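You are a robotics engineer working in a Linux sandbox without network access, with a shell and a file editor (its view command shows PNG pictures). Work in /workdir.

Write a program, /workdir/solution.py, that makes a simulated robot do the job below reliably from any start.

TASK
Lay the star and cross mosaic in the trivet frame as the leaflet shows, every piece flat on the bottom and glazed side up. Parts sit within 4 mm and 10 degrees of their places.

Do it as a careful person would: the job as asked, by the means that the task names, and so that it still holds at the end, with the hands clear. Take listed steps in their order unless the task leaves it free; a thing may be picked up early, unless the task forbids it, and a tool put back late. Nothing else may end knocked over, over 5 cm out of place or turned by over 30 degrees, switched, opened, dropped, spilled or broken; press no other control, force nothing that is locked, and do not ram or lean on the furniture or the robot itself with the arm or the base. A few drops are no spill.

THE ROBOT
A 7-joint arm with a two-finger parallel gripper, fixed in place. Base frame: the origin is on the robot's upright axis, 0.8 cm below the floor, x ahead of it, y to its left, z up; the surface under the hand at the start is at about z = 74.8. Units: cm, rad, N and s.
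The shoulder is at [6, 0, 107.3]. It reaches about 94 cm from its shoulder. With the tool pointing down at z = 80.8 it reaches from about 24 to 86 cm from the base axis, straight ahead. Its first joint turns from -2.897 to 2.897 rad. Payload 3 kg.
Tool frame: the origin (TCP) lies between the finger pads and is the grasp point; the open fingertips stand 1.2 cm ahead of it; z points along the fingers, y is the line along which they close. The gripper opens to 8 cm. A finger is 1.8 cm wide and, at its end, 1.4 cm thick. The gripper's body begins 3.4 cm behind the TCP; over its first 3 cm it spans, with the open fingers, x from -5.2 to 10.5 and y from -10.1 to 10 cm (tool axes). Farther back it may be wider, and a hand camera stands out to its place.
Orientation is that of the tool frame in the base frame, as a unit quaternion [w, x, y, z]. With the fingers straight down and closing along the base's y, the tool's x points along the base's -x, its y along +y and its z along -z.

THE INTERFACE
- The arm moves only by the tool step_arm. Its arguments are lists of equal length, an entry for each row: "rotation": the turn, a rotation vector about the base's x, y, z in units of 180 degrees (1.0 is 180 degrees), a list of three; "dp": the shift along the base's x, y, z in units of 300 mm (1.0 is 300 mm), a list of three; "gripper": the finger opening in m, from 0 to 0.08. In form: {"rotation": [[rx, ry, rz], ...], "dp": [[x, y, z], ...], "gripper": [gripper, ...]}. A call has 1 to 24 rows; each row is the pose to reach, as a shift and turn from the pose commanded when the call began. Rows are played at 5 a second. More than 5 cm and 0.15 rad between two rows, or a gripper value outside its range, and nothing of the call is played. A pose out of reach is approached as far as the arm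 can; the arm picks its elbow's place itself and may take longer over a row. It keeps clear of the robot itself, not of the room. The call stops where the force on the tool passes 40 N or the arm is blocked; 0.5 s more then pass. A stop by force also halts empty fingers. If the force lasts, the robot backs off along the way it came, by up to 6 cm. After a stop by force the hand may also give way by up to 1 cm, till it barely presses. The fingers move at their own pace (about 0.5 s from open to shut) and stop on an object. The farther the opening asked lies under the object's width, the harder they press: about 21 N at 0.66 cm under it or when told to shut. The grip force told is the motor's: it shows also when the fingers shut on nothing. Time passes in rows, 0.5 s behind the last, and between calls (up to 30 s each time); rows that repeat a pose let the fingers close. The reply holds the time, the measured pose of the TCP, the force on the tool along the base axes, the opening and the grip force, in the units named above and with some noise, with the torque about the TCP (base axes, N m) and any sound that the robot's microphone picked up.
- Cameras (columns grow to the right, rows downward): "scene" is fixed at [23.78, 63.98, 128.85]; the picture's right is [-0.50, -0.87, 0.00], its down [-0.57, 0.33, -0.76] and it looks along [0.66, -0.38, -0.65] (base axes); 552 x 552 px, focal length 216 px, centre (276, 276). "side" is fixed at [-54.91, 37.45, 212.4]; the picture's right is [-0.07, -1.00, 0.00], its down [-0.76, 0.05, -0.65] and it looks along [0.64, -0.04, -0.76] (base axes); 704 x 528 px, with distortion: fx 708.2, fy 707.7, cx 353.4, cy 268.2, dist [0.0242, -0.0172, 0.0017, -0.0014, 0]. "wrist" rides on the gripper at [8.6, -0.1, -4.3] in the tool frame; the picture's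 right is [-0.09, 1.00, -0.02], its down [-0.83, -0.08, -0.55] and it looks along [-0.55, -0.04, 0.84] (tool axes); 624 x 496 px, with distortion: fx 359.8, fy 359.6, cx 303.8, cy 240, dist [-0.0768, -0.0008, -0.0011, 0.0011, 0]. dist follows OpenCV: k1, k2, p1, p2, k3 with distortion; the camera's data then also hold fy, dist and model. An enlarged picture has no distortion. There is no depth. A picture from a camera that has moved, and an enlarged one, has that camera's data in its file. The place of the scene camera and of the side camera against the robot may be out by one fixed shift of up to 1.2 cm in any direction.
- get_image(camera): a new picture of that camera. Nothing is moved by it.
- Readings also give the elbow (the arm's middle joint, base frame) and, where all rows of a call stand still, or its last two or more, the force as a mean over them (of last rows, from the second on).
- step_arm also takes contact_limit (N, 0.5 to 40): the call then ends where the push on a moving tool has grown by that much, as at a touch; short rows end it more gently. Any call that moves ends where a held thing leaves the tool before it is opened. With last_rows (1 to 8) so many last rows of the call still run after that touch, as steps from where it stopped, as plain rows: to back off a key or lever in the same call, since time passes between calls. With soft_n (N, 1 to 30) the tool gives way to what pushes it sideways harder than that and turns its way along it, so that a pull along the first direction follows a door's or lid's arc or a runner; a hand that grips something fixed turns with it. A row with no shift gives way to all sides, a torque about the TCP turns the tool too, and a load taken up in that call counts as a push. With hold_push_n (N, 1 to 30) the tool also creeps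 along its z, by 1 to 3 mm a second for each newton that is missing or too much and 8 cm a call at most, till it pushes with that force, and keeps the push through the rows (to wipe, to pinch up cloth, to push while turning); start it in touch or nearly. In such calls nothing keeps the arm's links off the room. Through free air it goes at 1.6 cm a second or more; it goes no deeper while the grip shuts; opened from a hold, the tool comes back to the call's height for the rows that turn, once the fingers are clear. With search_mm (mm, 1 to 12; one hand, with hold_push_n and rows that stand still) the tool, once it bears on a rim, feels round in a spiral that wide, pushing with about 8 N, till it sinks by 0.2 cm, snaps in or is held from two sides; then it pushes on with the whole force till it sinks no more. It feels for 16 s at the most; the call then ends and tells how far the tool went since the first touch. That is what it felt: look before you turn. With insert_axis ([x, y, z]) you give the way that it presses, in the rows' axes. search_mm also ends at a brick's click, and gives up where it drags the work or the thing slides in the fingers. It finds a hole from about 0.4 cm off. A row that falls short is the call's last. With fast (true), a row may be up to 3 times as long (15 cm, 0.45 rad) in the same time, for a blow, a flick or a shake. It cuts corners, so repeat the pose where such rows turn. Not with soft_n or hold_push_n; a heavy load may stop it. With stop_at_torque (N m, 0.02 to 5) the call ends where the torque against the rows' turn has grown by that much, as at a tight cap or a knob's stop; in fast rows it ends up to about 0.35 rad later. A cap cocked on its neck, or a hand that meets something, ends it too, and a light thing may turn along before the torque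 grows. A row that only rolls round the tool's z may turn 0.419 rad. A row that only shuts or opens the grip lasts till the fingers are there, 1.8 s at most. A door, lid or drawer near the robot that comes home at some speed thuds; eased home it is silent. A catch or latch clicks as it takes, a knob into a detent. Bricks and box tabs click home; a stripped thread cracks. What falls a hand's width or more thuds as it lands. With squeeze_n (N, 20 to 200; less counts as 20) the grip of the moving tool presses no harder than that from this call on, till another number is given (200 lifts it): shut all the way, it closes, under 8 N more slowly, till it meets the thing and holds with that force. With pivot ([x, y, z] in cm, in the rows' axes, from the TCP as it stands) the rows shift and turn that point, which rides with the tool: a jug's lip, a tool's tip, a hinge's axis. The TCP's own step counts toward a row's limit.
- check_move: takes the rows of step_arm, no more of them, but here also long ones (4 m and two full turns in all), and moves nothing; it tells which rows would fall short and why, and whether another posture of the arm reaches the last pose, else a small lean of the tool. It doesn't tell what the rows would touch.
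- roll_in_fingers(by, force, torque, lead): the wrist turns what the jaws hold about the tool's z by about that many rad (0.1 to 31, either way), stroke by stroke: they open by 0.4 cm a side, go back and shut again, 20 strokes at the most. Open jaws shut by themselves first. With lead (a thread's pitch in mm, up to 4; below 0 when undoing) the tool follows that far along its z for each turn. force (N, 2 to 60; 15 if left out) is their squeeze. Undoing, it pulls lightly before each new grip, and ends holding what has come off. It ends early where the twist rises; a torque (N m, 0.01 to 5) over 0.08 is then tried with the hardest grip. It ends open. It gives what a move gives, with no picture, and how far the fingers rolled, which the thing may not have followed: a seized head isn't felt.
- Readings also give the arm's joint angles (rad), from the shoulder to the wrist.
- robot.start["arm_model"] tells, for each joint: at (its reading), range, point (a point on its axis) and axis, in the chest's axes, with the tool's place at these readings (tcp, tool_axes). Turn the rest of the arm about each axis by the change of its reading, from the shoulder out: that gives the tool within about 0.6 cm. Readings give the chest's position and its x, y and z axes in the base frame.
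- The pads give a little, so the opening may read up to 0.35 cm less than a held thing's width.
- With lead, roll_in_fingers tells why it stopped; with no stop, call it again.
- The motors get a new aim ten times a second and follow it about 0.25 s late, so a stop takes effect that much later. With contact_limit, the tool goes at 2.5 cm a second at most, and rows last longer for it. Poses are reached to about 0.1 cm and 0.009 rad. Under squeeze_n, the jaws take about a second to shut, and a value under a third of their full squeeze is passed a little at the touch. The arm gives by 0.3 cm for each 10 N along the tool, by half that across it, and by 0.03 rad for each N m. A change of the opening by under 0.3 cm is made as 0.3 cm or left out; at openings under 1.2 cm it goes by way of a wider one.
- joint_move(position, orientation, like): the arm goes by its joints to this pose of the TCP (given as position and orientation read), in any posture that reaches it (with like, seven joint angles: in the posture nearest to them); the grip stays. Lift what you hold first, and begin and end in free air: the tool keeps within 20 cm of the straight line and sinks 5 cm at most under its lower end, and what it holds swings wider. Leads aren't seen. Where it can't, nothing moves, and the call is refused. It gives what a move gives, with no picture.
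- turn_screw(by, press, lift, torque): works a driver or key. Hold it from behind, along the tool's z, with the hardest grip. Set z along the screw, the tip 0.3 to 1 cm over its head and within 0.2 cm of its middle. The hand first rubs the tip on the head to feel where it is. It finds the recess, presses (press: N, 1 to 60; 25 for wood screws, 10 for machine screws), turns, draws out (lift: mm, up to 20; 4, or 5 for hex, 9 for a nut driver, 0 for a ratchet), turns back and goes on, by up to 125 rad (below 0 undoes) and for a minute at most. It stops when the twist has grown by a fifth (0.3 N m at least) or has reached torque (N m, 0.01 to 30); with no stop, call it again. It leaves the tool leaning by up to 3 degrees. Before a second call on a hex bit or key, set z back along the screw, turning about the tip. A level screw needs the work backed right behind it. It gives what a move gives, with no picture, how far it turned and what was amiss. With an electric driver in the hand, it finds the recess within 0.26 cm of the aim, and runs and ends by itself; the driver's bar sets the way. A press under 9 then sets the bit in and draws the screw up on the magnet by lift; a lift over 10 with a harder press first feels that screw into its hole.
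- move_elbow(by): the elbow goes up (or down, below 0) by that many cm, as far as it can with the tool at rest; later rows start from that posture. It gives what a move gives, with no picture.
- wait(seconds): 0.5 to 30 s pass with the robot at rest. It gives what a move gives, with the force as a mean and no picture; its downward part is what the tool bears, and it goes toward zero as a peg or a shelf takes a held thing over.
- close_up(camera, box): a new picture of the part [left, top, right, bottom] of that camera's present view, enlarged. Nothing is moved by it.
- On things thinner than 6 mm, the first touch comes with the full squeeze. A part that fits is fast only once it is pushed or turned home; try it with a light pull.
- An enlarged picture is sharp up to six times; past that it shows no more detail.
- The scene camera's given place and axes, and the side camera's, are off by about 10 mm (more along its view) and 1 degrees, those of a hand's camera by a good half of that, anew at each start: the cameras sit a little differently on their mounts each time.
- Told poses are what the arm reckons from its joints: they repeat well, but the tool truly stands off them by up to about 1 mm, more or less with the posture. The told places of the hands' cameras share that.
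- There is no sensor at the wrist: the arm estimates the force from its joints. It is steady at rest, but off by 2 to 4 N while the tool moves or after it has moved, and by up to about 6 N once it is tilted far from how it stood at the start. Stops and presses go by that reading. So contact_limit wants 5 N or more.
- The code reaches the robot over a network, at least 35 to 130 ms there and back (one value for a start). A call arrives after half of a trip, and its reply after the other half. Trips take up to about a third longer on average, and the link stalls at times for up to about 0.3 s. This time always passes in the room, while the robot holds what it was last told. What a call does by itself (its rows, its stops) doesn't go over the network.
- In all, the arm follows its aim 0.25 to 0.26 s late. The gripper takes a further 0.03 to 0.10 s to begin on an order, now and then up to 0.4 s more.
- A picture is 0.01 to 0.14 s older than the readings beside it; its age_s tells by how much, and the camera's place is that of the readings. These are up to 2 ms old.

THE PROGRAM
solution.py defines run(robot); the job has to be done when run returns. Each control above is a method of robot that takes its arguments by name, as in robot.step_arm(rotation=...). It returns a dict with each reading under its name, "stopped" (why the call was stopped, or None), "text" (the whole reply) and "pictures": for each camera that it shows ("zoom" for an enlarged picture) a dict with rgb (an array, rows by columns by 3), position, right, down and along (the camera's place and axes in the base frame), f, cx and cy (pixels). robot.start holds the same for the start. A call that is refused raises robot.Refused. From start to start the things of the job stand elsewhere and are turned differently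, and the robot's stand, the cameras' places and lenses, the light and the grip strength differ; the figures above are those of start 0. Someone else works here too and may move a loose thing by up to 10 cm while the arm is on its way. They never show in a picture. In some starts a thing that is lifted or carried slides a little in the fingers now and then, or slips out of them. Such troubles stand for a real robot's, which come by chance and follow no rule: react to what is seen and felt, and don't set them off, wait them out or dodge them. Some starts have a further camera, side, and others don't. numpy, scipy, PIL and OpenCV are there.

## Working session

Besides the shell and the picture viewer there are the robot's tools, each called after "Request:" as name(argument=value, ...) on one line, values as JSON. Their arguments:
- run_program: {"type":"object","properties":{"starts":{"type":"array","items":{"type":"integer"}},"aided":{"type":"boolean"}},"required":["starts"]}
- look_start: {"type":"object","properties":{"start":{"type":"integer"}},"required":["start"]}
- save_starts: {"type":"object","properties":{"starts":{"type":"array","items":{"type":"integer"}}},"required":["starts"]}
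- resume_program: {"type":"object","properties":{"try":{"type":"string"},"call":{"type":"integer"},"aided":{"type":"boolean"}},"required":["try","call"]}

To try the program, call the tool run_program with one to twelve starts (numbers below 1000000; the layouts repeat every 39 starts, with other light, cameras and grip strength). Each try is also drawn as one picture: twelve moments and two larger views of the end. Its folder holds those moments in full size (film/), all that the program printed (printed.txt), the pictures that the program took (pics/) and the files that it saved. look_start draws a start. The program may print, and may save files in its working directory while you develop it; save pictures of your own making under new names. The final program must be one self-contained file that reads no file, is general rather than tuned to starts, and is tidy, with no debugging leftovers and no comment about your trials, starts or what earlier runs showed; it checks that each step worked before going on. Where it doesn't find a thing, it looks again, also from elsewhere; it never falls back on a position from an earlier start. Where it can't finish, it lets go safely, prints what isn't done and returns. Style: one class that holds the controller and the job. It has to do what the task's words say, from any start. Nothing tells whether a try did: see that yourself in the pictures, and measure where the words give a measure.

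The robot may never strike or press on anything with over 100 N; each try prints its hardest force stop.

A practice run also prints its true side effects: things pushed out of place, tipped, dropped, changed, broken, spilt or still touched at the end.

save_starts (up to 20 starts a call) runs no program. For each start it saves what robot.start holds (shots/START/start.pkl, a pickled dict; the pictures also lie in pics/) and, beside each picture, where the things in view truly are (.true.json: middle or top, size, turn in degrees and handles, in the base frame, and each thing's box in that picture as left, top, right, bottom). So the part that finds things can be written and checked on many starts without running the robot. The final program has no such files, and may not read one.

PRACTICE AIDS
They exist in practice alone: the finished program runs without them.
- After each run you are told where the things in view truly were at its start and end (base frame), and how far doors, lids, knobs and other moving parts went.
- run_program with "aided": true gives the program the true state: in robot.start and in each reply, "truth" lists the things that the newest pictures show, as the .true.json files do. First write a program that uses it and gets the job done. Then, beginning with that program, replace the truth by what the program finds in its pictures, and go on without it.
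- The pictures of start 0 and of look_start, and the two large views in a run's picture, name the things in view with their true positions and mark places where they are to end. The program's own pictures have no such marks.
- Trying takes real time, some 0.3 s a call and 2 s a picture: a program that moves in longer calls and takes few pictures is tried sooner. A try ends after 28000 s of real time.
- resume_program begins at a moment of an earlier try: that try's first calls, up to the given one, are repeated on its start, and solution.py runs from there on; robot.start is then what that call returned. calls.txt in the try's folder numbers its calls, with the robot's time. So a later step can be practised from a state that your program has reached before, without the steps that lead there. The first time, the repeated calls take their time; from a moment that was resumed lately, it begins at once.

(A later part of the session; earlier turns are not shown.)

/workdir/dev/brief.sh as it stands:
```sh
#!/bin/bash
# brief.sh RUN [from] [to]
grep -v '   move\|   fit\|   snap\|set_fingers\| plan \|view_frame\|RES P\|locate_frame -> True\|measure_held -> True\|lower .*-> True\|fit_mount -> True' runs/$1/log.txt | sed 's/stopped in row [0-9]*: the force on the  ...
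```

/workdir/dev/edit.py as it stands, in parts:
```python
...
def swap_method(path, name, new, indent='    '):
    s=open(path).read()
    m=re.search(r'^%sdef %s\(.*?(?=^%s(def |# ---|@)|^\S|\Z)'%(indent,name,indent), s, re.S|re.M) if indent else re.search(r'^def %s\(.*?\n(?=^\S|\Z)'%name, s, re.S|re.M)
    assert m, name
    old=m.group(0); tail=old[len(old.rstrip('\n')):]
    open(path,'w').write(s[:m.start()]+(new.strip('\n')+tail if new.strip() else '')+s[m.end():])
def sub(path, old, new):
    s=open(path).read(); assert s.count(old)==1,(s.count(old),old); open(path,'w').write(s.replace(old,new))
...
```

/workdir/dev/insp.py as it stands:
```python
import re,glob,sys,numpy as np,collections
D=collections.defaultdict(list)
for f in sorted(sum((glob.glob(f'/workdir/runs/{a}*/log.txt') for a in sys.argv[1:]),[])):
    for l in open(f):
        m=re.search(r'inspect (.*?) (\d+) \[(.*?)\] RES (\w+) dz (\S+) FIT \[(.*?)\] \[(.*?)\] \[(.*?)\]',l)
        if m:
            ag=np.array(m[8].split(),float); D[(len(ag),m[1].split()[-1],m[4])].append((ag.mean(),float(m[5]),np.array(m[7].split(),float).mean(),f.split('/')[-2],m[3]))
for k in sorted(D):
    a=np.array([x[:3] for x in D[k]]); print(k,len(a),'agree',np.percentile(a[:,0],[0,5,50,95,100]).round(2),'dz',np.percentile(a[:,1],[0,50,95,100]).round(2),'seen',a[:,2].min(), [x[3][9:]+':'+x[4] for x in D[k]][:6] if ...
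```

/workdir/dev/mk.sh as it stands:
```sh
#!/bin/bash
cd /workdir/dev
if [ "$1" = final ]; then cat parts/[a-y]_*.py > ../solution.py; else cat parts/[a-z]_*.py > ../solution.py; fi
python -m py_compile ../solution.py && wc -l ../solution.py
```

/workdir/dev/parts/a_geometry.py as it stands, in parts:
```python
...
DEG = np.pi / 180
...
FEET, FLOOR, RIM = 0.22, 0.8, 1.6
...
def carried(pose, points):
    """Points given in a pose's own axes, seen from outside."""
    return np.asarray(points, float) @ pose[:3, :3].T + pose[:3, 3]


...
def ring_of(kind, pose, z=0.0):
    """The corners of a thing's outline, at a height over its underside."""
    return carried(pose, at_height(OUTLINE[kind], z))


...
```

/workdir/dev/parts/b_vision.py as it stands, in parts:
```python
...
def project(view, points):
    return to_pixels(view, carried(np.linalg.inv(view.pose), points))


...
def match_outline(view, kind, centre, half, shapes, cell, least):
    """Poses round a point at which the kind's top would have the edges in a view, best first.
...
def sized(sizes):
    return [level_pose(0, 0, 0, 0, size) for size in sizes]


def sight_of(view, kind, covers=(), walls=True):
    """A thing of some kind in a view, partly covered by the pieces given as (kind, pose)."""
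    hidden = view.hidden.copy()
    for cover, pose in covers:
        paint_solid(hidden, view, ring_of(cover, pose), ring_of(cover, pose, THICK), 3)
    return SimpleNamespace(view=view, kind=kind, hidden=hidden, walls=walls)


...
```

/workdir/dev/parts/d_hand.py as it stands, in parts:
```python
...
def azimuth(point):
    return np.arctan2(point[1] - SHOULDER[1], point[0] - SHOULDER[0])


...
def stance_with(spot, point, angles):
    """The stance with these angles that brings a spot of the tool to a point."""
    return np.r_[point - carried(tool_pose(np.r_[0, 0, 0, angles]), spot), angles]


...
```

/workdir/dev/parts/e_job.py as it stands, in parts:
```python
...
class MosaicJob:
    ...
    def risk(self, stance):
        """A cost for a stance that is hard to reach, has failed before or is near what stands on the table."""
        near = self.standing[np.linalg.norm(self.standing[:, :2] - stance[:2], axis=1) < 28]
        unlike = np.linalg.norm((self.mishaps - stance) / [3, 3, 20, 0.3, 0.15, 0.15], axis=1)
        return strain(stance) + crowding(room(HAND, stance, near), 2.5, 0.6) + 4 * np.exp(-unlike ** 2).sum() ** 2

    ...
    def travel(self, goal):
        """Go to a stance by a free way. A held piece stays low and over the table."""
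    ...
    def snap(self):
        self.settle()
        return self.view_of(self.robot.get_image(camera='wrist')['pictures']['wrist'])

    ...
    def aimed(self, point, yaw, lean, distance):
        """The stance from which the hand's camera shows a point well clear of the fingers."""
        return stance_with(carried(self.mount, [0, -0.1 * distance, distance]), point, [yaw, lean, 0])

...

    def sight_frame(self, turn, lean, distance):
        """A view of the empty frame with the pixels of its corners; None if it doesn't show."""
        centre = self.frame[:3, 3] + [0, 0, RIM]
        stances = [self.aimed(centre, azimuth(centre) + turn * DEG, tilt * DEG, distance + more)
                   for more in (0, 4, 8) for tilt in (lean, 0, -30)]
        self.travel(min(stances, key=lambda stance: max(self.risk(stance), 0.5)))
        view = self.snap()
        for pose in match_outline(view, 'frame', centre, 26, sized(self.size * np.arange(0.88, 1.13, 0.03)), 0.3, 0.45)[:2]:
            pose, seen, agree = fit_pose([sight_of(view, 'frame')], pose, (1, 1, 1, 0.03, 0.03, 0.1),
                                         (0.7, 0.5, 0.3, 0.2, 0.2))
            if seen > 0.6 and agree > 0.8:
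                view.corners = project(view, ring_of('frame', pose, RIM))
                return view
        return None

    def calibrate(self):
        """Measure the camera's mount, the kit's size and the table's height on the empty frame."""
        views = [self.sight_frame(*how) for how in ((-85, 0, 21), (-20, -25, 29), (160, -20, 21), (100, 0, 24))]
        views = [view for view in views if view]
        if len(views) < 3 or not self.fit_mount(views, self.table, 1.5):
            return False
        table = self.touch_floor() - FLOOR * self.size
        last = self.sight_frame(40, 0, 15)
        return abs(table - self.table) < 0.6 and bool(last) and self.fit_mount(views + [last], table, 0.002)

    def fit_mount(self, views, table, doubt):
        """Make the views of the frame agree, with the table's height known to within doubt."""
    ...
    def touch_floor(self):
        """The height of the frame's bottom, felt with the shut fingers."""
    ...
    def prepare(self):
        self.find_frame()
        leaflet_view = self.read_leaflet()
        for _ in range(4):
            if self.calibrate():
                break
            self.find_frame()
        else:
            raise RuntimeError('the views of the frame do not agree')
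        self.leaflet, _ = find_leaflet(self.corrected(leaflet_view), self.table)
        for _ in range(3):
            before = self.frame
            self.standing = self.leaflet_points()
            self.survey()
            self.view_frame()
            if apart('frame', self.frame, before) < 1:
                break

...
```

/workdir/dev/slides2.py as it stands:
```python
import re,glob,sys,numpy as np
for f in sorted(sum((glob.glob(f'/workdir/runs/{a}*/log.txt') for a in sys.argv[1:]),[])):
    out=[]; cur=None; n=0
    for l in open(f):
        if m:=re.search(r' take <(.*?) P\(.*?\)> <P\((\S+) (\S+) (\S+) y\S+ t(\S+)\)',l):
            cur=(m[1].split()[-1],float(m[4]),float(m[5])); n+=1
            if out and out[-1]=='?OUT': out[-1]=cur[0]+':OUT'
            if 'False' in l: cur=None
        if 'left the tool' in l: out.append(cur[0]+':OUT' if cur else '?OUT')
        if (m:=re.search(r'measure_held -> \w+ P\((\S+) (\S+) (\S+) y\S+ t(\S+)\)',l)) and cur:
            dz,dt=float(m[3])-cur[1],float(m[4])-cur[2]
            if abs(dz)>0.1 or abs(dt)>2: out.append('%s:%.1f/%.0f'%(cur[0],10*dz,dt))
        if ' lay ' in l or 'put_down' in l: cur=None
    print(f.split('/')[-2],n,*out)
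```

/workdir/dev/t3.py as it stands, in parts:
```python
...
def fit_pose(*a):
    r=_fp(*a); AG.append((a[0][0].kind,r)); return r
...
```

View /workdir/dev/m.png

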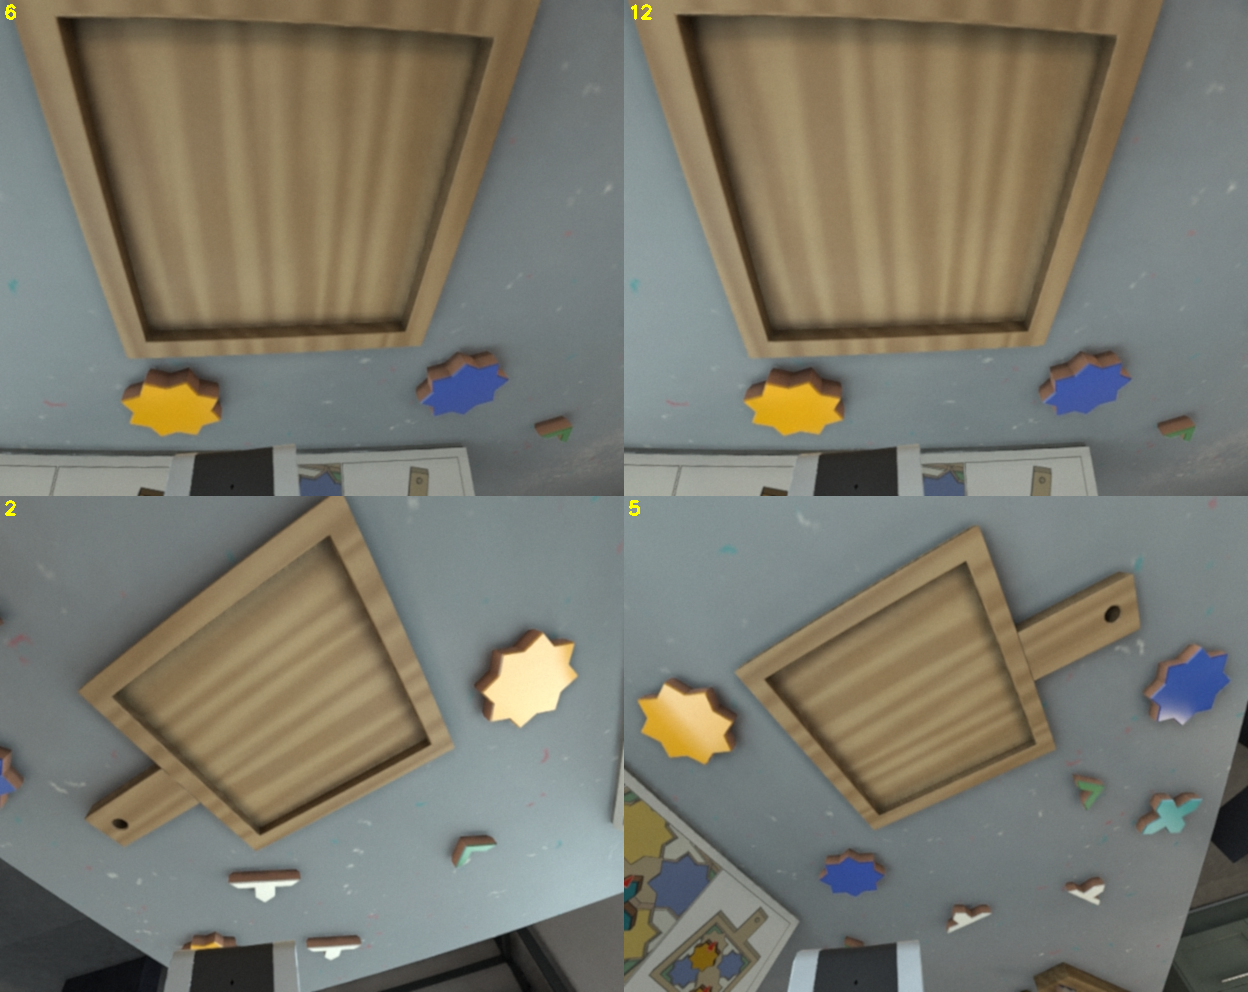

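```bash
cd /workdir && for r in runs/01[4-9]_start*; do echo -n "$(basename $r) "; grep 'fit_mount' $r/log.txt | awk '{printf "%s n%s %s %s %s %s %s z%s s%s | ", $5,$6,$7,$8,$9,$10,$11,$14,$NF}'; echo; done | cut -c1-200; cat dev/edit.py
```

```text
014_start10 True n5 P(0.15 -0.52 -1.00 y-0.6 t0.6) z74.28 s0.9653 | True n5 P(0.15 -0.48 -1.02 y-0.6 t0.6) z74.32 s0.9642 | 
014_start11 True n5 P(0.50 0.38 -0.41 y-0.0 t0.5) z74.28 s1.0460 | True n5 P(0.50 0.40 -0.42 y-0.0 t0.5) z74.30 s1.0456 | 
014_start12 False n5 P(0.00 0.00 0.00 y0.0 t0.0) z74.30 s1.0600 | False n5 P(0.00 0.00 0.00 y0.0 t0.0) z74.30 s1.0600 | False n5 P(0.00 0.00 0.00 y0.0 t0.0) z74.30 s1.0600 | 
014_start13 True n5 P(0.00 0.22 -0.31 y0.2 t0.2) z74.14 s0.9913 | True n5 P(0.00 0.23 -0.32 y0.2 t0.2) z74.16 s0.9908 | 
014_start14 True n5 P(0.43 -0.71 -0.32 y0.3 t0.3) z73.60 s1.0332 | True n5 P(0.43 -0.70 -0.32 y0.3 t0.3) z73.61 s1.0329 | 
014_start15 True n5 P(0.07 -0.27 -0.26 y0.2 t0.4) z74.20 s1.0374 | True n5 P(0.07 -0.27 -0.27 y0.2 t0.4) z74.22 s1.0372 | 
014_start16 True n5 P(0.04 0.24 -1.02 y0.2 t0.7) z74.86 s0.9563 | True n5 P(0.04 0.22 -0.99 y0.2 t0.8) z74.82 s0.9568 | 
014_start3 True n5 P(0.46 0.27 0.44 y0.4 t0.4) z73.58 s1.0299 | True n5 P(0.46 0.28 0.43 y0.4 t0.5) z73.60 s1.0295 | 
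014_start6 True n5 P(0.47 0.02 -0.33 y-0.6 t0.5) z74.49 s0.9613 | True n5 P(0.47 0.07 -0.37 y-0.6 t0.6) z74.55 s0.9605 | 
014_start7 True n5 P(0.44 -0.46 0.74 y0.9 t0.5) z73.11 s1.0229 | True n5 P(0.44 -0.46 0.74 y0.9 t0.5) z73.11 s1.0230 | 
014_start8 True n5 P(0.21 -0.22 0.12 y-0.0 t0.7) z73.74 s0.9386 | True n5 P(0.21 -0.28 0.14 y-0.0 t0.7) z73.67 s0.9406 | 
014_start9 True n5 P(-0.20 -0.84 0.63 y-0.2 t0.2) z73.54 s0.9852 | True n5 P(-0.22 -0.93 0.68 y-0.0 t0.2) z73.41 s0.9886 | 
015_start0 
016_start1 True n4 P(0.24 0.35 -0.67 y0.1 t0.8) z74.83 s1.0594 | True n5 P(0.30 0.34 -0.64 y0.4 t0.8) z74.79 s1.0593 | 
016_start3 True n4 P(0.40 0.29 0.51 y-0.3 t0.2) z73.61 s1.0266 | True n5 P(0.43 0.32 0.32 y0.0 t0.3) z73.61 s1.0348 | 
016_start7 True n4 P(0.42 -0.50 0.76 y0.7 t0.5) z73.01 s1.0252 | True n5 P(0.39 -0.44 0.78 y0.7 t0.6) z73.12 s1.0204 | 
016_start8 True n4 P(0.19 -0.25 0.09 y-0.2 t0.7) z73.65 s0.9427 | True n5 P(0.21 -0.26 0.08 y-0.2 t0.7) z73.66 s0.9432 | 
017_start1 True n4 P(0.26 0.31 -0.51 y0.3 t0.7) z74.70 s1.0571 | True n5 P(0.28 0.34 -0.68 y0.3 t0.8) z74.79 s1.0606 | 
017_start17 True n4 P(0.29 0.18 1.22 y0.3 t0.3) z73.33 s0.9796 | True n5 P(0.32 0.21 1.19 y0.3 t0.3) z73.37 s0.9797 | 
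017_start18 True n4 P(0.01 0.19 0.01 y-0.1 t0.4) z74.44 s1.0275 | True n5 P(0.03 0.16 -0.04 y-0.1 t0.4) z74.40 s1.0316 | 
017_start19 True n4 P(0.39 -0.06 -0.32 y-0.2 t0.2) z73.34 s1.0716 | True n5 P(0.35 -0.03 -0.53 y-0.3 t0.3) z73.37 s1.0792 | 
017_start21 True n4 P(0.58 -0.14 0.32 y0.2 t0.3) z73.57 s0.9626 | True n5 P(0.56 -0.16 0.43 y0.1 t0.3) z73.57 s0.9580 | 
017_start23 True n4 P(0.18 -0.25 0.03 y0.2 t0.1) z74.87 s0.9514 | True n5 P(0.12 -0.22 -0.13 y-0.1 t0.2) z74.98 s0.9541 | 
017_start24 True n4 P(0.35 -0.06 1.21 y0.2 t0.5) z73.19 s1.0661 | True n5 P(0.27 -0.06 1.37 y-0.1 t0.7) z73.22 s1.0579 | 
017_start3 True n4 P(0.48 0.25 0.46 y0.1 t0.4) z73.59 s1.0291 | True n5 P(0.49 0.29 0.37 y0.3 t0.5) z73.59 s1.0328 | 
017_start7 True n4 P(0.43 -0.52 0.90 y0.7 t0.5) z73.00 s1.0204 | True n5 P(0.39 -0.40 0.76 y0.6 t0.7) z73.13 s1.0210 | 
017_start8 True n4 P(0.17 -0.25 0.01 y-0.4 t0.8) z73.65 s0.9463 | True n5 P(0.18 -0.24 0.05 y-0.4 t0.8) z73.64 s0.9448 | 
018_start19 True n4 P(0.37 -0.03 -0.29 y-0.3 t0.3) z73.36 s1.0702 | True n5 P(0.35 -0.03 -0.52 y-0.3 t0.3) z73.37 s1.0796 | 
018_start24 True n4 P(0.33 -0.05 1.34 y0.0 t0.6) z73.19 s1.0604 | True n5 P(0.33 -0.06 1.36 y0.0 t0.6) z73.20 s1.0594 | 
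018_start25 True n4 P(-0.38 -0.41 -0.06 y0.1 t0.3) z74.14 s0.9525 | True n5 P(-0.36 -0.50 -0.11 y0.1 t0.4) z74.08 s0.9565 | 
018_start26 True n4 P(0.22 -0.16 -0.91 y-0.1 t0.4) z73.90 s0.9373 | True n5 P(0.19 -0.18 -0.88 y-0.1 t0.4) z73.85 s0.9376 | 
018_start27 True n4 P(-0.56 -0.16 -1.16 y0.1 t0.3) z74.78 s0.9880 | True n5 P(-0.63 -0.19 -1.07 y-0.1 t0.2) z74.73 s0.9860 | 
018_start29 True n4 P(0.34 -0.25 -0.29 y-0.1 t0.4) z75.05 s1.0791 | True n5 P(0.35 -0.32 -0.20 y0.1 t0.4) z74.96 s1.0786 | 
018_start30 True n4 P(0.43 0.14 -0.18 y0.3 t0.1) z73.42 s0.9525 | True n5 P(0.45 0.12 -0.12 y0.3 t0.1) z73.37 s0.9519 | 
018_start31 True n4 P(-0.23 0.24 1.17 y-0.3 t0.8) z74.81 s0.9290 | True n5 P(-0.26 0.23 1.22 y-0.5 t0.9) z74.83 s0.9266 | 
018_start32 True n4 P(0.51 -0.46 -0.27 y0.0 t0.5) z73.97 s1.0149 | True n5 P(0.49 -0.30 -0.32 y0.0 t0.5) z74.05 s1.0141 | 
018_start7 True n4 P(0.39 -0.51 0.96 y0.5 t0.7) z72.98 s1.0188 | True n5 P(0.38 -0.41 0.75 y0.6 t0.7) z73.13 s1.0218 | 
019_start12 True n4 P(0.54 0.02 0.48 y0.9 t0.7) z73.30 s1.0559 | True n5 P(0.58 -0.01 0.73 y0.6 t0.7) z73.22 s1.0488 | 
019_start15 True n4 P(0.06 -0.27 -0.18 y-0.0 t0.4) z74.25 s1.0319 | True n5 P(0.05 -0.25 -0.33 y0.0 t0.4) z74.24 s1.0386 | 
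019_start20 True n4 P(-0.02 0.37 0.00 y0.2 t0.3) z73.95 s0.9658 | True n5 P(0.01 0.35 -0.10 y0.1 t0.3) z73.96 s0.9694 | 
019_start22 True n4 P(-0.37 0.12 -0.90 y-0.0 t0.2) z73.24 s0.9380 | True n5 P(-0.42 0.11 -0.92 y-0.0 t0.3) z73.20 s0.9401 | 
019_start28 True n4 P(0.17 -0.78 -0.43 y-0.2 t0.5) z74.61 s1.0523 | True n5 P(0.11 -0.74 -0.38 y-0.4 t0.4) z74.67 s1.0484 | 
019_start33 True n4 P(0.33 -0.40 1.95 y-0.4 t0.3) z74.72 s1.0181 | True n4 P(0.31 -0.40 1.92 y-0.6 t0.3) z74.68 s1.0211 | True n4 P(0.37 -0.42 2.00 y-0.3 t0.2) z74.66 s1.0184 | True n4 P(0.37 -0.50 1.
019_start34 True n4 P(0.48 0.02 1.02 y-0.3 t0.1) z73.03 s1.0101 | True n5 P(0.54 0.05 1.10 y-0.2 t0.2) z73.07 s1.0056 | 
019_start35 True n4 P(-0.14 -0.41 0.82 y-0.3 t0.7) z73.48 s0.9829 | True n5 P(-0.14 -0.40 0.88 y-0.3 t0.7) z73.50 s0.9799 | 
019_start37 True n4 P(0.44 -0.12 -0.68 y-0.0 t0.5) z73.67 s1.0776 | True n5 P(0.40 -0.10 -0.80 y-0.1 t0.6) z73.66 s1.0833 | 
019_start38 True n4 P(-0.29 0.52 0.77 y0.3 t0.2) z74.99 s0.9537 | True n5 P(-0.26 0.50 0.63 y0.7 t0.3) z74.96 s0.9605 | 
019_start5 True n4 P(0.03 0.17 0.30 y0.6 t0.4) z74.06 s1.0571 | True n5 P(-0.00 0.18 0.22 y0.7 t0.3) z74.06 s1.0603 | 
019_start6 True n4 P(0.52 0.02 -0.22 y0.0 t0.4) z74.40 s0.9591 | True n5 P(0.53 0.07 -0.37 y-0.0 t0.4) z74.55 s0.9595 | 
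import re
def swap_method(path, name, new, indent='    '):
    s=open(path).read()
    m=re.search(r'^%sdef %s\(.*?(?=^%s(def |# ---|@)|^\S|\Z)'%(indent,name,indent), s, re.S|re.M) if indent else re.search(r'^def %s\(.*?\n(?=^\S|\Z)'%name, s, re.S|re.M)
    assert m, name
    old=m.group(0); tail=old[len(old.rstrip('\n')):]
    open(path,'w').write(s[:m.start()]+(new.strip('\n')+tail if new.strip() else '')+s[m.end():])
def sub(path, old, new):
    s=open(path).read(); assert s.count(old)==1,(s.count(old),old); open(path,'w').write(s.replace(old,new))
J='/workdir/dev/parts/e_job.py'; Z='/workdir/dev/parts/z_debug.py'; C='/workdir/dev/parts/c_things.py'; B='/workdir/dev/parts/b_vision.py'; D='/workdir/dev/parts/d_hand.py'; A='/workdir/dev/parts/a_geometry.py'
```

```bash
cd /workdir && python3 - <<'E'
exec(open('dev/edit.py').read())
sub(J,"stance_with(carried(self.mount, [0, -0.1 * distance, distance]), point, [yaw, lean, 0])","stance_with(carried(self.mount @ self.correction, [0, -0.1 * distance, distance]), point, [yaw, lean, 0])")
swap_method(J,'sight_frame','''
    def sight_frame(self, turn, lean, distance):
        """A view of the empty frame with the pixels of its corners; None if it doesn't show."""
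        centre = self.frame[:3, 3] + [0, 0, RIM]
        stances = [self.aimed(centre, azimuth(centre) + turn * DEG, tilt * DEG, distance + more)
                   for more in (0, 4, 8) for tilt in (lean, 0, -30)]
        self.travel(min(stances, key=lambda stance: max(self.risk(stance), 0.5)))
        view = self.snap()
        matches = match_outline(view, 'frame', centre, 26, sized(self.size * np.arange(0.88, 1.16, 0.03)), 0.3, 0.45)
        fits = [fit_pose([sight_of(view, 'frame')], pose, (1, 1, 1, 0.03, 0.03, 0.1), (0.7, 0.5, 0.3, 0.2, 0.2))
                for pose in [self.frame, *matches[:2]]]
        pose, seen, agree = max(fits, key=lambda fit: fit[2])
        view.corners = project(view, ring_of('frame', pose, RIM))
        return view if seen > 0.55 and agree > 0.8 else None
''')
swap_method(J,'calibrate','''
    def calibrate(self, aside, farther):
        """Measure the camera's mount, the kit's size and the table's height on the empty frame."""
        views = [self.sight_frame(turn + aside, lean, distance + farther)
                 for turn, lean, distance in ((-85, 0, 21), (-20, -25, 29), (160, -20, 21), (100, 0, 24))]
        views = [view for view in views if view]
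        if len(views) < 3 or not self.fit_mount(views, self.table, 1.5):
            return False
        table = self.touch_floor() - FLOOR * self.size
        last = self.sight_frame(40 + aside, 0, 15 + farther) or self.sight_frame(70 + aside, -15, 19 + farther)
        return abs(table - self.table) < 0.6 and bool(last) and self.fit_mount(views + [last], table, 0.002)
''')
sub(J,'''        for _ in range(4):
            if self.calibrate():''','''        for aside, farther in ((0, 0), (15, 1), (-15, 2), (25, 4), (-25, 6)):
            if self.calibrate(aside, farther):''')
E
dev/mk.sh; for s in 12 28 34 35; do echo == $s; W=170 dev/brief.sh 019_start$s | grep -v 'take .*True\|lay .*True\|slide' ; done; python3 dev/slides2.py 019;  python3 dev/insp.py 019
```

```text
1560 ../solution.py
== 12
   9.3 c7 find_frame -> None P(35.30 47.99 74.20 y-65.5) 1.06
  13.3 c10 read_leaflet -> view2 [53.32 61.7  -0.91 42.23] [blue star, blue star, yellow star, yellow star]
  47.6 c27 !! STOP S(35.45 47.70 74.49 y98.3 l0.0 r0.0) at S(35.45 47.73 75.30 y98.4 l-0.2 r0.0) TOUCH [-1.60, 0.00, 0.90] []
  48.9 c28 touch_floor -> 74.06
  79.9 c55 survey -> None 13 blblcococococrededededyeye [1.10, 0.67, 0.68, 0.49] 949
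 130.7 c91 take <corner P(26.19 58.79 73.22 y93.1)> <P(2.00 -0.49 1.95 y180.0) 0.77 0.00> -> False
 138.2 c98 notice_tumbled [view24, view25] corner [25.09 59.78 74.42] -> None [<corner P(40.30 13.49 73.22 y68.4)>, <corner P(46.92 19.57 73.22 y27.4)>, <corner P(25.95 5
 138.2 c98 look_for corner [25.09 59.78 74.47] -> None
 228.3 c167 !! STOP S(28.29 50.63 76.40 y26.2 l0.0 r-0.0) at S(28.29 50.67 76.54 y26.2 l-0.1 r0.1) TOUCH [-0.80, -2.20, 4.80] []
 495.0 c362 locate_frame -> False P(35.48 47.63 73.19 y-67.7)
 495.0 c362 lay <blue star P(3.20 3.20 0.80 y0.0)> P(3.20 3.20 0.80 y-90.0) -> False
 495.0 c362 resting_place -> P(48.00 34.00 73.22 y-160.0)
 505.2 c367 !! STOP S(48.00 34.25 74.85 y87.8 l-10.0 r0.4) at S(48.01 34.31 74.88 y87.8 l-10.0 r0.5) TOUCH [-0.80, 0.60, 2.00] []
 509.0 c370 put_down -> None
 517.5 c402 review -> None
 528.5 c408 notice_tumbled [view110, view111] star [48.01 34.31 74.42] -> None [<yellow star P(10.67 55.93 73.22 y35.1)>, <blue star P(47.95 34.07 73.22 y20.2)>, <yellow 
 528.5 c408 look_for star S(48.01 34.31 83.38 y87.8 l-10.0 r0.5) -> None
 688.7 c556 review -> None
 694.3 c557 SCORE [[2.3, 0.3, 1.0], [0.7, 0.3, 0.0], [1.0, 0.3, 0.0], [1.1, 0.3, 1.0], [0.5, 0.3, 0.0], [0.6, 0.3, 0.0], [1.0, 0.3, 0.0], [1.0, 0.3, 0.0], [0.9, 0.3, 0.0]
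== 28
   7.2 c6 find_frame -> None P(62.79 17.33 74.20 y-53.2) 1.06
  10.8 c9 read_leaflet -> view2 [86.58 31.73 -0.91 40.84] [blue star, blue star, yellow star, yellow star]
  42.3 c26 !! STOP S(62.55 16.14 75.80 y55.9 l0.0 r0.0) at S(62.54 16.12 76.75 y56.2 l-0.0 r0.2) TOUCH [-1.50, 1.40, 0.30] []
  43.5 c27 touch_floor -> 75.51
  74.3 c54 survey -> None 13 blblcococococrededededyeye [0.80, 0.73, 1.43, 0.66] 1105
 273.1 c216 !! STOP S(65.44 11.93 77.34 y125.0 l-14.3 r-0.0) at S(65.45 11.95 77.87 y124.9 l-14.2 r0.2) TOUCH [-0.50, 0.10, -1.40] []
 274.1 c217 lower S(65.46 11.94 77.44 y125.0 l-14.3 r-0.0) -0.08 -> False off mm [0.05 0.18 5.08]
 540.3 c460 inspect corner 3 [view101, view115] RES None dz 0.01 FIT [ 0.68 -3.91 -0.12  0.01 -0.03  0.09] [1. 1.] [0.74 0.67] off 0
 540.3 c469 note_mishap S(62.74 23.50 92.02 y79.8 l-35.7 r-0.2) -> None
 540.3 c469 note_mishap S(61.50 15.96 90.89 y79.8 l-6.2 r-0.0) -> None
 540.3 c469 review -> None
 550.1 c501 notice_tumbled [view125, view139] corner [62.55 16.15 74.66] -> None []
 550.1 c501 review corner -> None
 550.1 c501 search corner -> None
 561.1 c533 review -> None
 566.0 c534 SCORE [[0.6, 0.7, 1.0], [1.2, 0.7, 0.0], [0.5, 0.7, 0.0], [1.2, 0.7, 0.0], [0.3, 0.7, 0.0], [1.2, 0.7, 0.0], [0.5, 0.7, 0.0], [0.6, 0.7, 0.0], [0.3, 0.7, 0.0]
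== 34
   6.8 c6 find_frame -> None P(61.62 26.20 74.28 y-57.3) 1.01
  10.5 c9 read_leaflet -> view2 [78.3  37.05 -0.84 43.17] [blue star, blue star, yellow star, yellow star]
  45.4 c28 !! STOP S(61.99 26.88 74.18 y65.6 l0.0 r0.0) at S(61.95 26.90 75.12 y65.8 l-0.1 r0.3) TOUCH [-0.10, -0.40, 0.40] []
  46.8 c29 touch_floor -> 73.88
  78.6 c56 survey -> None 13 blblcococococrededededyeye [1.00, 1.05, 0.56, 0.31] 1558
 138.4 c95 !! STOP S(60.59 19.64 76.20 y39.8 l0.0 r0.0) at S(60.58 19.61 76.38 y39.8 l0.1 r-0.1) TOUCH [0.10, 0.30, 0.80] []
 149.5 c104 !! STOP S(60.60 19.66 76.20 y39.8 l0.0 r0.0) at S(60.60 19.64 76.37 y40.1 l0.0 r0.4) TOUCH [0.10, 1.40, -0.30] []
 177.3 c126 note_mishap S(73.31 6.28 74.97 y-39.4 l0.0 r0.0) -> None
 180.3 c128 take <corner P(72.10 7.89 73.07 y-129.4)> <P(1.96 0.47 1.90 y-90.0) 0.74 0.00> -> False
 188.7 c135 notice_tumbled [view30, view31] corner [72.24  6.47 74.27] -> None [<corner P(79.66 28.58 73.07 y117.1)>, <corner P(85.06 -1.10 73.07 y165.8)>, <corner P(76.2
 188.7 c135 look_for corner [72.24  6.47 74.28] -> None
 444.8 c328 !! STOP S(59.55 30.59 75.68 y-56.1 l0.2 r-0.0) at S(59.50 30.58 75.79 y-56.1 l0.1 r-0.1) TOUCH [-0.70, 1.60, 0.90] []
 542.9 c404 resting_place -> P(76.00 14.00 73.07 y25.0)
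 556.6 c411 put_down -> None
 561.7 c417 notice_tumbled [view88, view89] star [75.38 14.   74.27] -> None [<yellow star P(46.29 62.57 73.07 y13.9)>, <yellow star P(48.94 10.02 73.07 y27.3)>, <blue st
 561.7 c417 look_for star S(75.38 14.00 83.25 y182.2 l-28.2 r-0.2) -> None
 707.9 c563 review -> None
 712.8 c564 SCORE [[1.1, 0.1, 1.0], [1.3, 0.1, 1.0], [0.5, 0.1, 0.0], [0.9, 0.1, 0.0], [1.1, 0.1, 1.0], [0.6, 0.1, 0.0], [0.9, 0.1, 1.0], [0.2, 0.1, 0.0], [0.8, 0.1, 0.0]
== 35
   3.2 c3 find_frame -> None P(53.49 27.45 74.28 y-40.9) 1.01
   6.9 c6 read_leaflet -> view1 [78.12 29.63 -0.82 40.7 ] [blue star, blue star, yellow star, yellow star]
  38.7 c23 !! STOP S(54.10 26.18 74.60 y68.6 l0.0 r0.0) at S(54.08 26.15 75.53 y68.6 l-0.2 r-0.0) TOUCH [0.60, -0.40, -0.10] []
  40.0 c24 touch_floor -> 74.29
  68.1 c51 survey -> None 13 blblcococococrededededyeye [0.81, 1.11, 1.06, 0.69] 1270
 161.2 c127 note_mishap S(49.27 38.96 75.37 y78.4 l0.0 r0.0) -> None
 164.1 c129 take <corner P(49.33 36.97 73.50 y78.4)> <P(1.94 -0.46 1.87 y180.0) 0.72 0.00> -> False
 170.5 c136 notice_tumbled [view31, view32] corner [48.57 38.12 74.7 ] -> None [<corner P(49.07 45.87 73.50 y71.9)>, <corner P(36.00 36.49 73.50 y43.1)>]
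 170.5 c136 look_for corner [48.57 38.12 74.68] -> None
 433.8 c337 !! STOP S(41.67 26.96 78.39 y134.7 l0.0 r0.0) at S(41.71 26.97 78.40 y134.6 l0.0 r-0.1) stopped in row 10: the held thing left the tool; the commanded pose is
 434.8 c338 lay <blue star P(-3.20 -3.20 0.80 y0.0)> P(-3.20 -3.20 0.80 y-45.0) -> False
 442.2 c371 notice_tumbled [view72, view86] star [54.08 26.21 73.48] -> None [<yellow star P(56.30 58.10 73.50 y31.3)>, <blue star P(71.40 0.24 73.50 y4.3)>, <blue star P
 442.2 c371 review star -> None
 450.9 c377 notice_tumbled [view100, view101] star [41.71 26.97 74.7 ] -> None [<yellow star P(56.30 58.10 73.50 y31.3)>, <blue star P(71.40 0.24 73.50 y4.3)>, <yellow st
 450.9 c377 look_for star S(41.71 26.97 78.40 y134.6 l0.0 r-0.1) -> None
 615.9 c549 review -> None
 626.6 c553 !! STOP S(46.82 25.75 76.57 y92.3 l0.0 r0.0) at S(46.85 25.74 76.68 y92.3 l0.0 r0.2) TOUCH [2.50, 2.40, 0.60] []
 638.2 c590 review -> None
 642.4 c591 SCORE [[2.4, 0.7, 0.0], [1.0, 0.7, 0.0], [0.3, 0.7, 0.0], [1.1, 0.7, 0.0], [0.9, 0.7, 0.0], [0.1, 0.7, 0.0], [0.7, 0.7, 0.0], [1.2, 0.7, 0.0], [0.8, 0.7, 0.0]
019_start12 15
019_start15 15 corner:2.1/4 edge:4.3/9 star:OUT
019_start20 14 corner:1.7/2 corner:3.2/4 edge:-1.1/0 star:OUT
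019_start22 13 star:3.4/0
019_start28 13 edge:3.5/14
019_start33 0
019_start34 15 corner:1.0/0 edge:2.0/0
019_start35 15 corner:1.5/2 star:OUT star:2.6/0
019_start37 13 corner:1.1/2
019_start38 13 corner:-1.3/1 corner:-1.0/0 corner:-1.1/1 corner:-1.5/0 edge:-1.5/0 edge:-1.1/0 edge:-1.5/0 star:-1.5/-0 star:-1.4/1
019_start5 15
019_start6 13 edge:2.6/5 star:3.1/0
(1, 'corner', 'P') 70 agree [0.83 0.86 0.94 1.   1.  ] dz [0. 0. 0. 0.] seen 1.0 
(1, 'cross', 'P') 11 agree [0.84 0.88 0.99 1.   1.  ] dz [0. 0. 0. 0.] seen 1.0 
(1, 'edge', 'P') 45 agree [0.92 0.96 0.99 1.   1.  ] dz [0. 0. 0. 0.] seen 1.0 
(1, 'star', 'P') 44 agree [0.73 0.79 0.88 0.97 0.99] dz [0. 0. 0. 0.] seen 1.0 
(2, 'corner', 'None') 1 agree [0.7 0.7 0.7 0.7 0.7] dz [0.01 0.01 0.01 0.01] seen 1.0 ['28:view101, view115']
(2, 'corner', 'P') 63 agree [0.74 0.79 0.92 0.99 1.  ] dz [0.01 0.04 0.15 0.21] seen 0.97 
(2, 'cross', 'P') 14 agree [0.9  0.91 0.96 0.98 0.98] dz [0.02 0.06 0.09 0.12] seen 1.0 
(2, 'cross', 'Pempty') 2 agree [0.07 0.08 0.13 0.18 0.18] dz [0.23 0.34 0.45 0.46] seen 1.0 
(2, 'edge', 'P') 64 agree [0.86 0.92 0.97 0.99 1.  ] dz [0.01 0.05 0.12 0.14] seen 1.0 
(2, 'star', 'P') 57 agree [0.82 0.86 0.92 0.98 0.99] dz [0.02 0.06 0.17 0.23] seen 1.0 
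(2, 'star', 'Pempty') 7 agree [0.39 0.4  0.44 0.55 0.57] dz [0.05 0.28 0.84 0.88] seen 1.0 
```

```bash
cd /workdir && grep 'inspect corner 0\|slide <corner P(-6.40 -6.40' runs/019_start35/log.txt | cut -c1-220; echo; grep 'inspect corner 3' runs/019_start28/log.txt | cut -c1-220; echo; grep -v '   move' runs/019_start12/log.txt | grep -B12 -A3 'locate_frame -> False P(35.48' | cut -c1-200; grep SCORE runs/019_start38/log.txt; grep 'inspect' runs/019_start38/log.txt | tail -13 | cut -c1-200
```

```text
 109.2 c82 inspect corner 0 [view21] RES P dz 0.00 FIT [-2.28  0.96  0.    0.    0.   -0.02] [1.] [0.94] off 0.20
 442.2 c359 inspect corner 0 [view73, view87] RES P dz 0.01 FIT [ 1.75  1.02  0.01 -0.01 -0.02 -0.01] [1. 1.] [1.   0.99] off 0.20
 615.9 c537 inspect corner 0 [view133, view147] RES P dz 0.05 FIT [-2.28 -2.74  0.2   0.1   0.12 -0.06] [1. 1.] [0.99 0.93] off 0.23
 630.5 c555 slide <corner P(-6.40 -6.40 0.80 y0.0 t0.0)> P(45.43 25.69 74.28 y-42.3 t0.0) P(45.22 25.73 74.28 y-42.0 t0.0) -> True
 631.6 c558 inspect corner 0 [view161] RES P dz 0.00 FIT [-2.25 -2.86  0.    0.    0.   -0.02] [1.] [0.92] off 0.21
 638.2 c578 inspect corner 0 [view163, view177] RES P dz 0.02 FIT [-2.27 -2.98  0.18 -0.02  0.1  -0.03] [1. 1.] [0.96 0.94] off 0.22

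 211.6 c168 inspect corner 3 [view40] RES P dz 0.00 FIT [ 0.74 -3.78  0.    0.    0.    0.08] [1.] [0.95] off 0.09
 540.3 c460 inspect corner 3 [view101, view115] RES None dz 0.01 FIT [ 0.68 -3.91 -0.12  0.01 -0.03  0.09] [1. 1.] [0.74 0.67] off 0
 550.1 c492 inspect corner 3 [view129, view143] RES P dz 0.10 FIT [ 4.35  0.06  0.24 -0.07  0.4   0.11] [1. 1.] [0.81 0.81] off 0.10
 561.1 c524 inspect corner 3 [view157, view171] RES P dz 0.08 FIT [ 0.42  3.59  0.04 -0.27  0.27  0.19] [1. 1.] [0.82 0.76] off 0.08

 467.1 c345 locate_frame -> True P(35.48 47.63 73.19 y-67.7 t0.0)
 467.1 c346    snap view77
 467.1 c346 inspect blue star 9 [view77] RES P dz 0.00 FIT [-3.91 -4.08  0.    0.    0.   -0.06] [1.] [0.99] off 0.03
 467.1 c346 plan [<blue star P(28.13 77.68 73.22 y6.2 t0.0)>] -> [<blue star P(28.13 77.68 73.22 y6.2 t0.0)>, <P(-0.08 0.00 1.67 y67.8 t10.0) 5.65 1.46>, <blue star P(3.20 3.20 0.80 y0.0 t0.0)>, P(3.2
 476.2 c351    snap view78
 476.2 c351    fit star [-1.36  0.32  0.    0.    0.    0.01] [1.] [0.92]
 482.9 c354 set_fingers 0 -> 5.67
 484.8 c355 take <blue star P(27.98 77.70 73.22 y6.3 t0.0)> <P(-0.08 0.00 1.67 y67.8 t10.0) 5.65 1.46> -> True
 493.1 c360    snap view79
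 493.1 c360 measure_held -> True P(-0.05 -0.02 1.73 y68.1 t10.1) 0.91 [0.88]
 495.0 c362    snap view80
 495.0 c362    fit frame [-0.    0.42  0.    0.    0.    0.02] [0.03] [1.]
 495.0 c362 locate_frame -> False P(35.48 47.63 73.19 y-67.7 t0.0)
 495.0 c362 lay <blue star P(3.20 3.20 0.80 y0.0 t0.0)> P(3.20 3.20 0.80 y-90.0 t0.0) -> False
 495.0 c362 resting_place -> P(48.00 34.00 73.22 y-160.0 t0.0)
 499.8 c366    snap view81
 564.5 c486 SCORE [[0.6, 0.6, 0.0], [0.5, 0.6, 0.0], [1.0, 0.6, 1.0], [1.1, 0.6, 0.0], [0.4, 0.6, 0.0], [1.1, 0.6, 1.0], [1.5, 0.6, 0.0], [1.6, 0.6, 0.0], [1.1, 0.6, 0.0], [0.8, 0.6, 0.0], [2.4, 0.6, 0.0], [1.4, 0.6, 0.0], [1.3, 0.6, 0.0]]
 560.1 c473 inspect corner 0 [view101, view115] RES P dz 0.06 FIT [-3.92  4.05  0.3  -0.09 -0.09  0.02] [1. 1.] [1.  0.9] off 0.02
 560.1 c474 inspect corner 1 [view102, view116] RES P dz 0.04 FIT [-0.33 -0.02  0.32  0.02 -0.01 -0.05] [1. 1.] [0.98 1.  ] off 0.04
 560.1 c475 inspect corner 2 [view103, view117] RES P dz 0.06 FIT [ 3.36 -3.45  0.11  0.19  0.14 -0.24] [1. 1.] [0.91 0.93] off 0.05
 560.1 c476 inspect corner 3 [view104, view118] RES P dz 0.02 FIT [ 4.12  0.33  0.12 -0.12  0.03  0.02] [1. 1.] [0.93 0.86] off 0.05
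 560.1 c477 inspect edge 4 [view105, view119] RES P dz 0.08 FIT [-3.66  3.5   0.75 -0.3   0.02 -0.03] [1. 1.] [0.96 0.98] off 0.04
 560.1 c478 inspect edge 5 [view106, view120] RES P dz 0.06 FIT [ 3.64 -0.29  0.54 -0.09  0.01  0.05] [1. 1.] [0.97 0.99] off 0.05
 560.1 c479 inspect edge 6 [view107, view121] RES P dz 0.07 FIT [ 0.42  4.45  0.72 -0.28 -0.02  0.03] [1. 1.] [0.99 0.96] off 0.09
 560.1 c480 inspect edge 7 [view108, view122] RES P dz 0.05 FIT [-4.55  2.73  0.38 -0.14 -0.03 -0.01] [1. 1.] [0.99 0.89] off 0.12
 560.1 c481 inspect blue star 8 [view109, view123] RES P dz 0.07 FIT [ 3.61 -4.03  0.56 -0.01 -0.04  0.  ] [1. 1.] [0.91 0.96] off 0.04
 560.1 c482 inspect blue star 9 [view110, view124] RES P dz 0.06 FIT [-0.36 -4.25  0.61  0.01 -0.   -0.02] [1. 1.] [0.99 0.96] off 0.05
 560.1 c483 inspect yellow star 10 [view111, view125] RES P dz 0.05 FIT [-0.29  2.71  0.45 -0.02 -0.01 -0.02] [1. 1.] [0.94 0.9 ] off 0.12
 560.1 c484 inspect yellow star 11 [view112, view126] RES P dz 0.08 FIT [-0.9  -4.56  0.64  0.01 -0.04 -0.01] [1. 1.] [0.86 0.98] off 0.11
 560.1 c485 inspect cross 12 [view113, view127] RES P dz 0.07 FIT [-4.5   3.4   0.58 -0.03 -0.05  0.02] [1. 1.] [0.99 0.96] off 0.08
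```

```bash
cd /workdir && python3 dev/show.py 019_start12 1 0.8 80d && cp dev/m.png dev/a.png && python3 dev/show.py 019_start28 3 0.6 101d 115d 129d 101 115 129 && python3 -c "
import cv2,numpy as np
a=cv2.imread('dev/a.png');b=cv2.imread('dev/m.png')
h=max(a.shape[0],b.shape[0]);f=lambda x:np.pad(x,((0,h-x.shape[0]),(0,0),(0,0)))
cv2.imwrite('dev/m2.png',np.hstack([f(a),f(b)]))"; grep -h '   fit frame' runs/01[789]_start*/log.txt | grep -o '\[[0-9.]*\] \[[0-9.]*\]$' | tr -d '[]' | sort -n | head -30 | tr '\n' ';'
```

```text
0. 0.;0. 0.;0. 0.;0.01 0.99;0.03 1.;0.05 0.96;0.05 1.;0.1 0.93;0.1 0.96;0.1 1.;0.13 0.98;0.14 0.95;0.14 0.97;0.14 0.97;0.14 0.97;0.14 0.98;0.14 1.;0.15 0.95;0.15 0.97;0.15 0.98;0.16 0.96;0.16 0.97;0.16 0.98;0.16 1.;0.17 0.92;0.17 0.96;0.17 0.98;0.17 0.98;0.17 0.99;0.17 1.;
```

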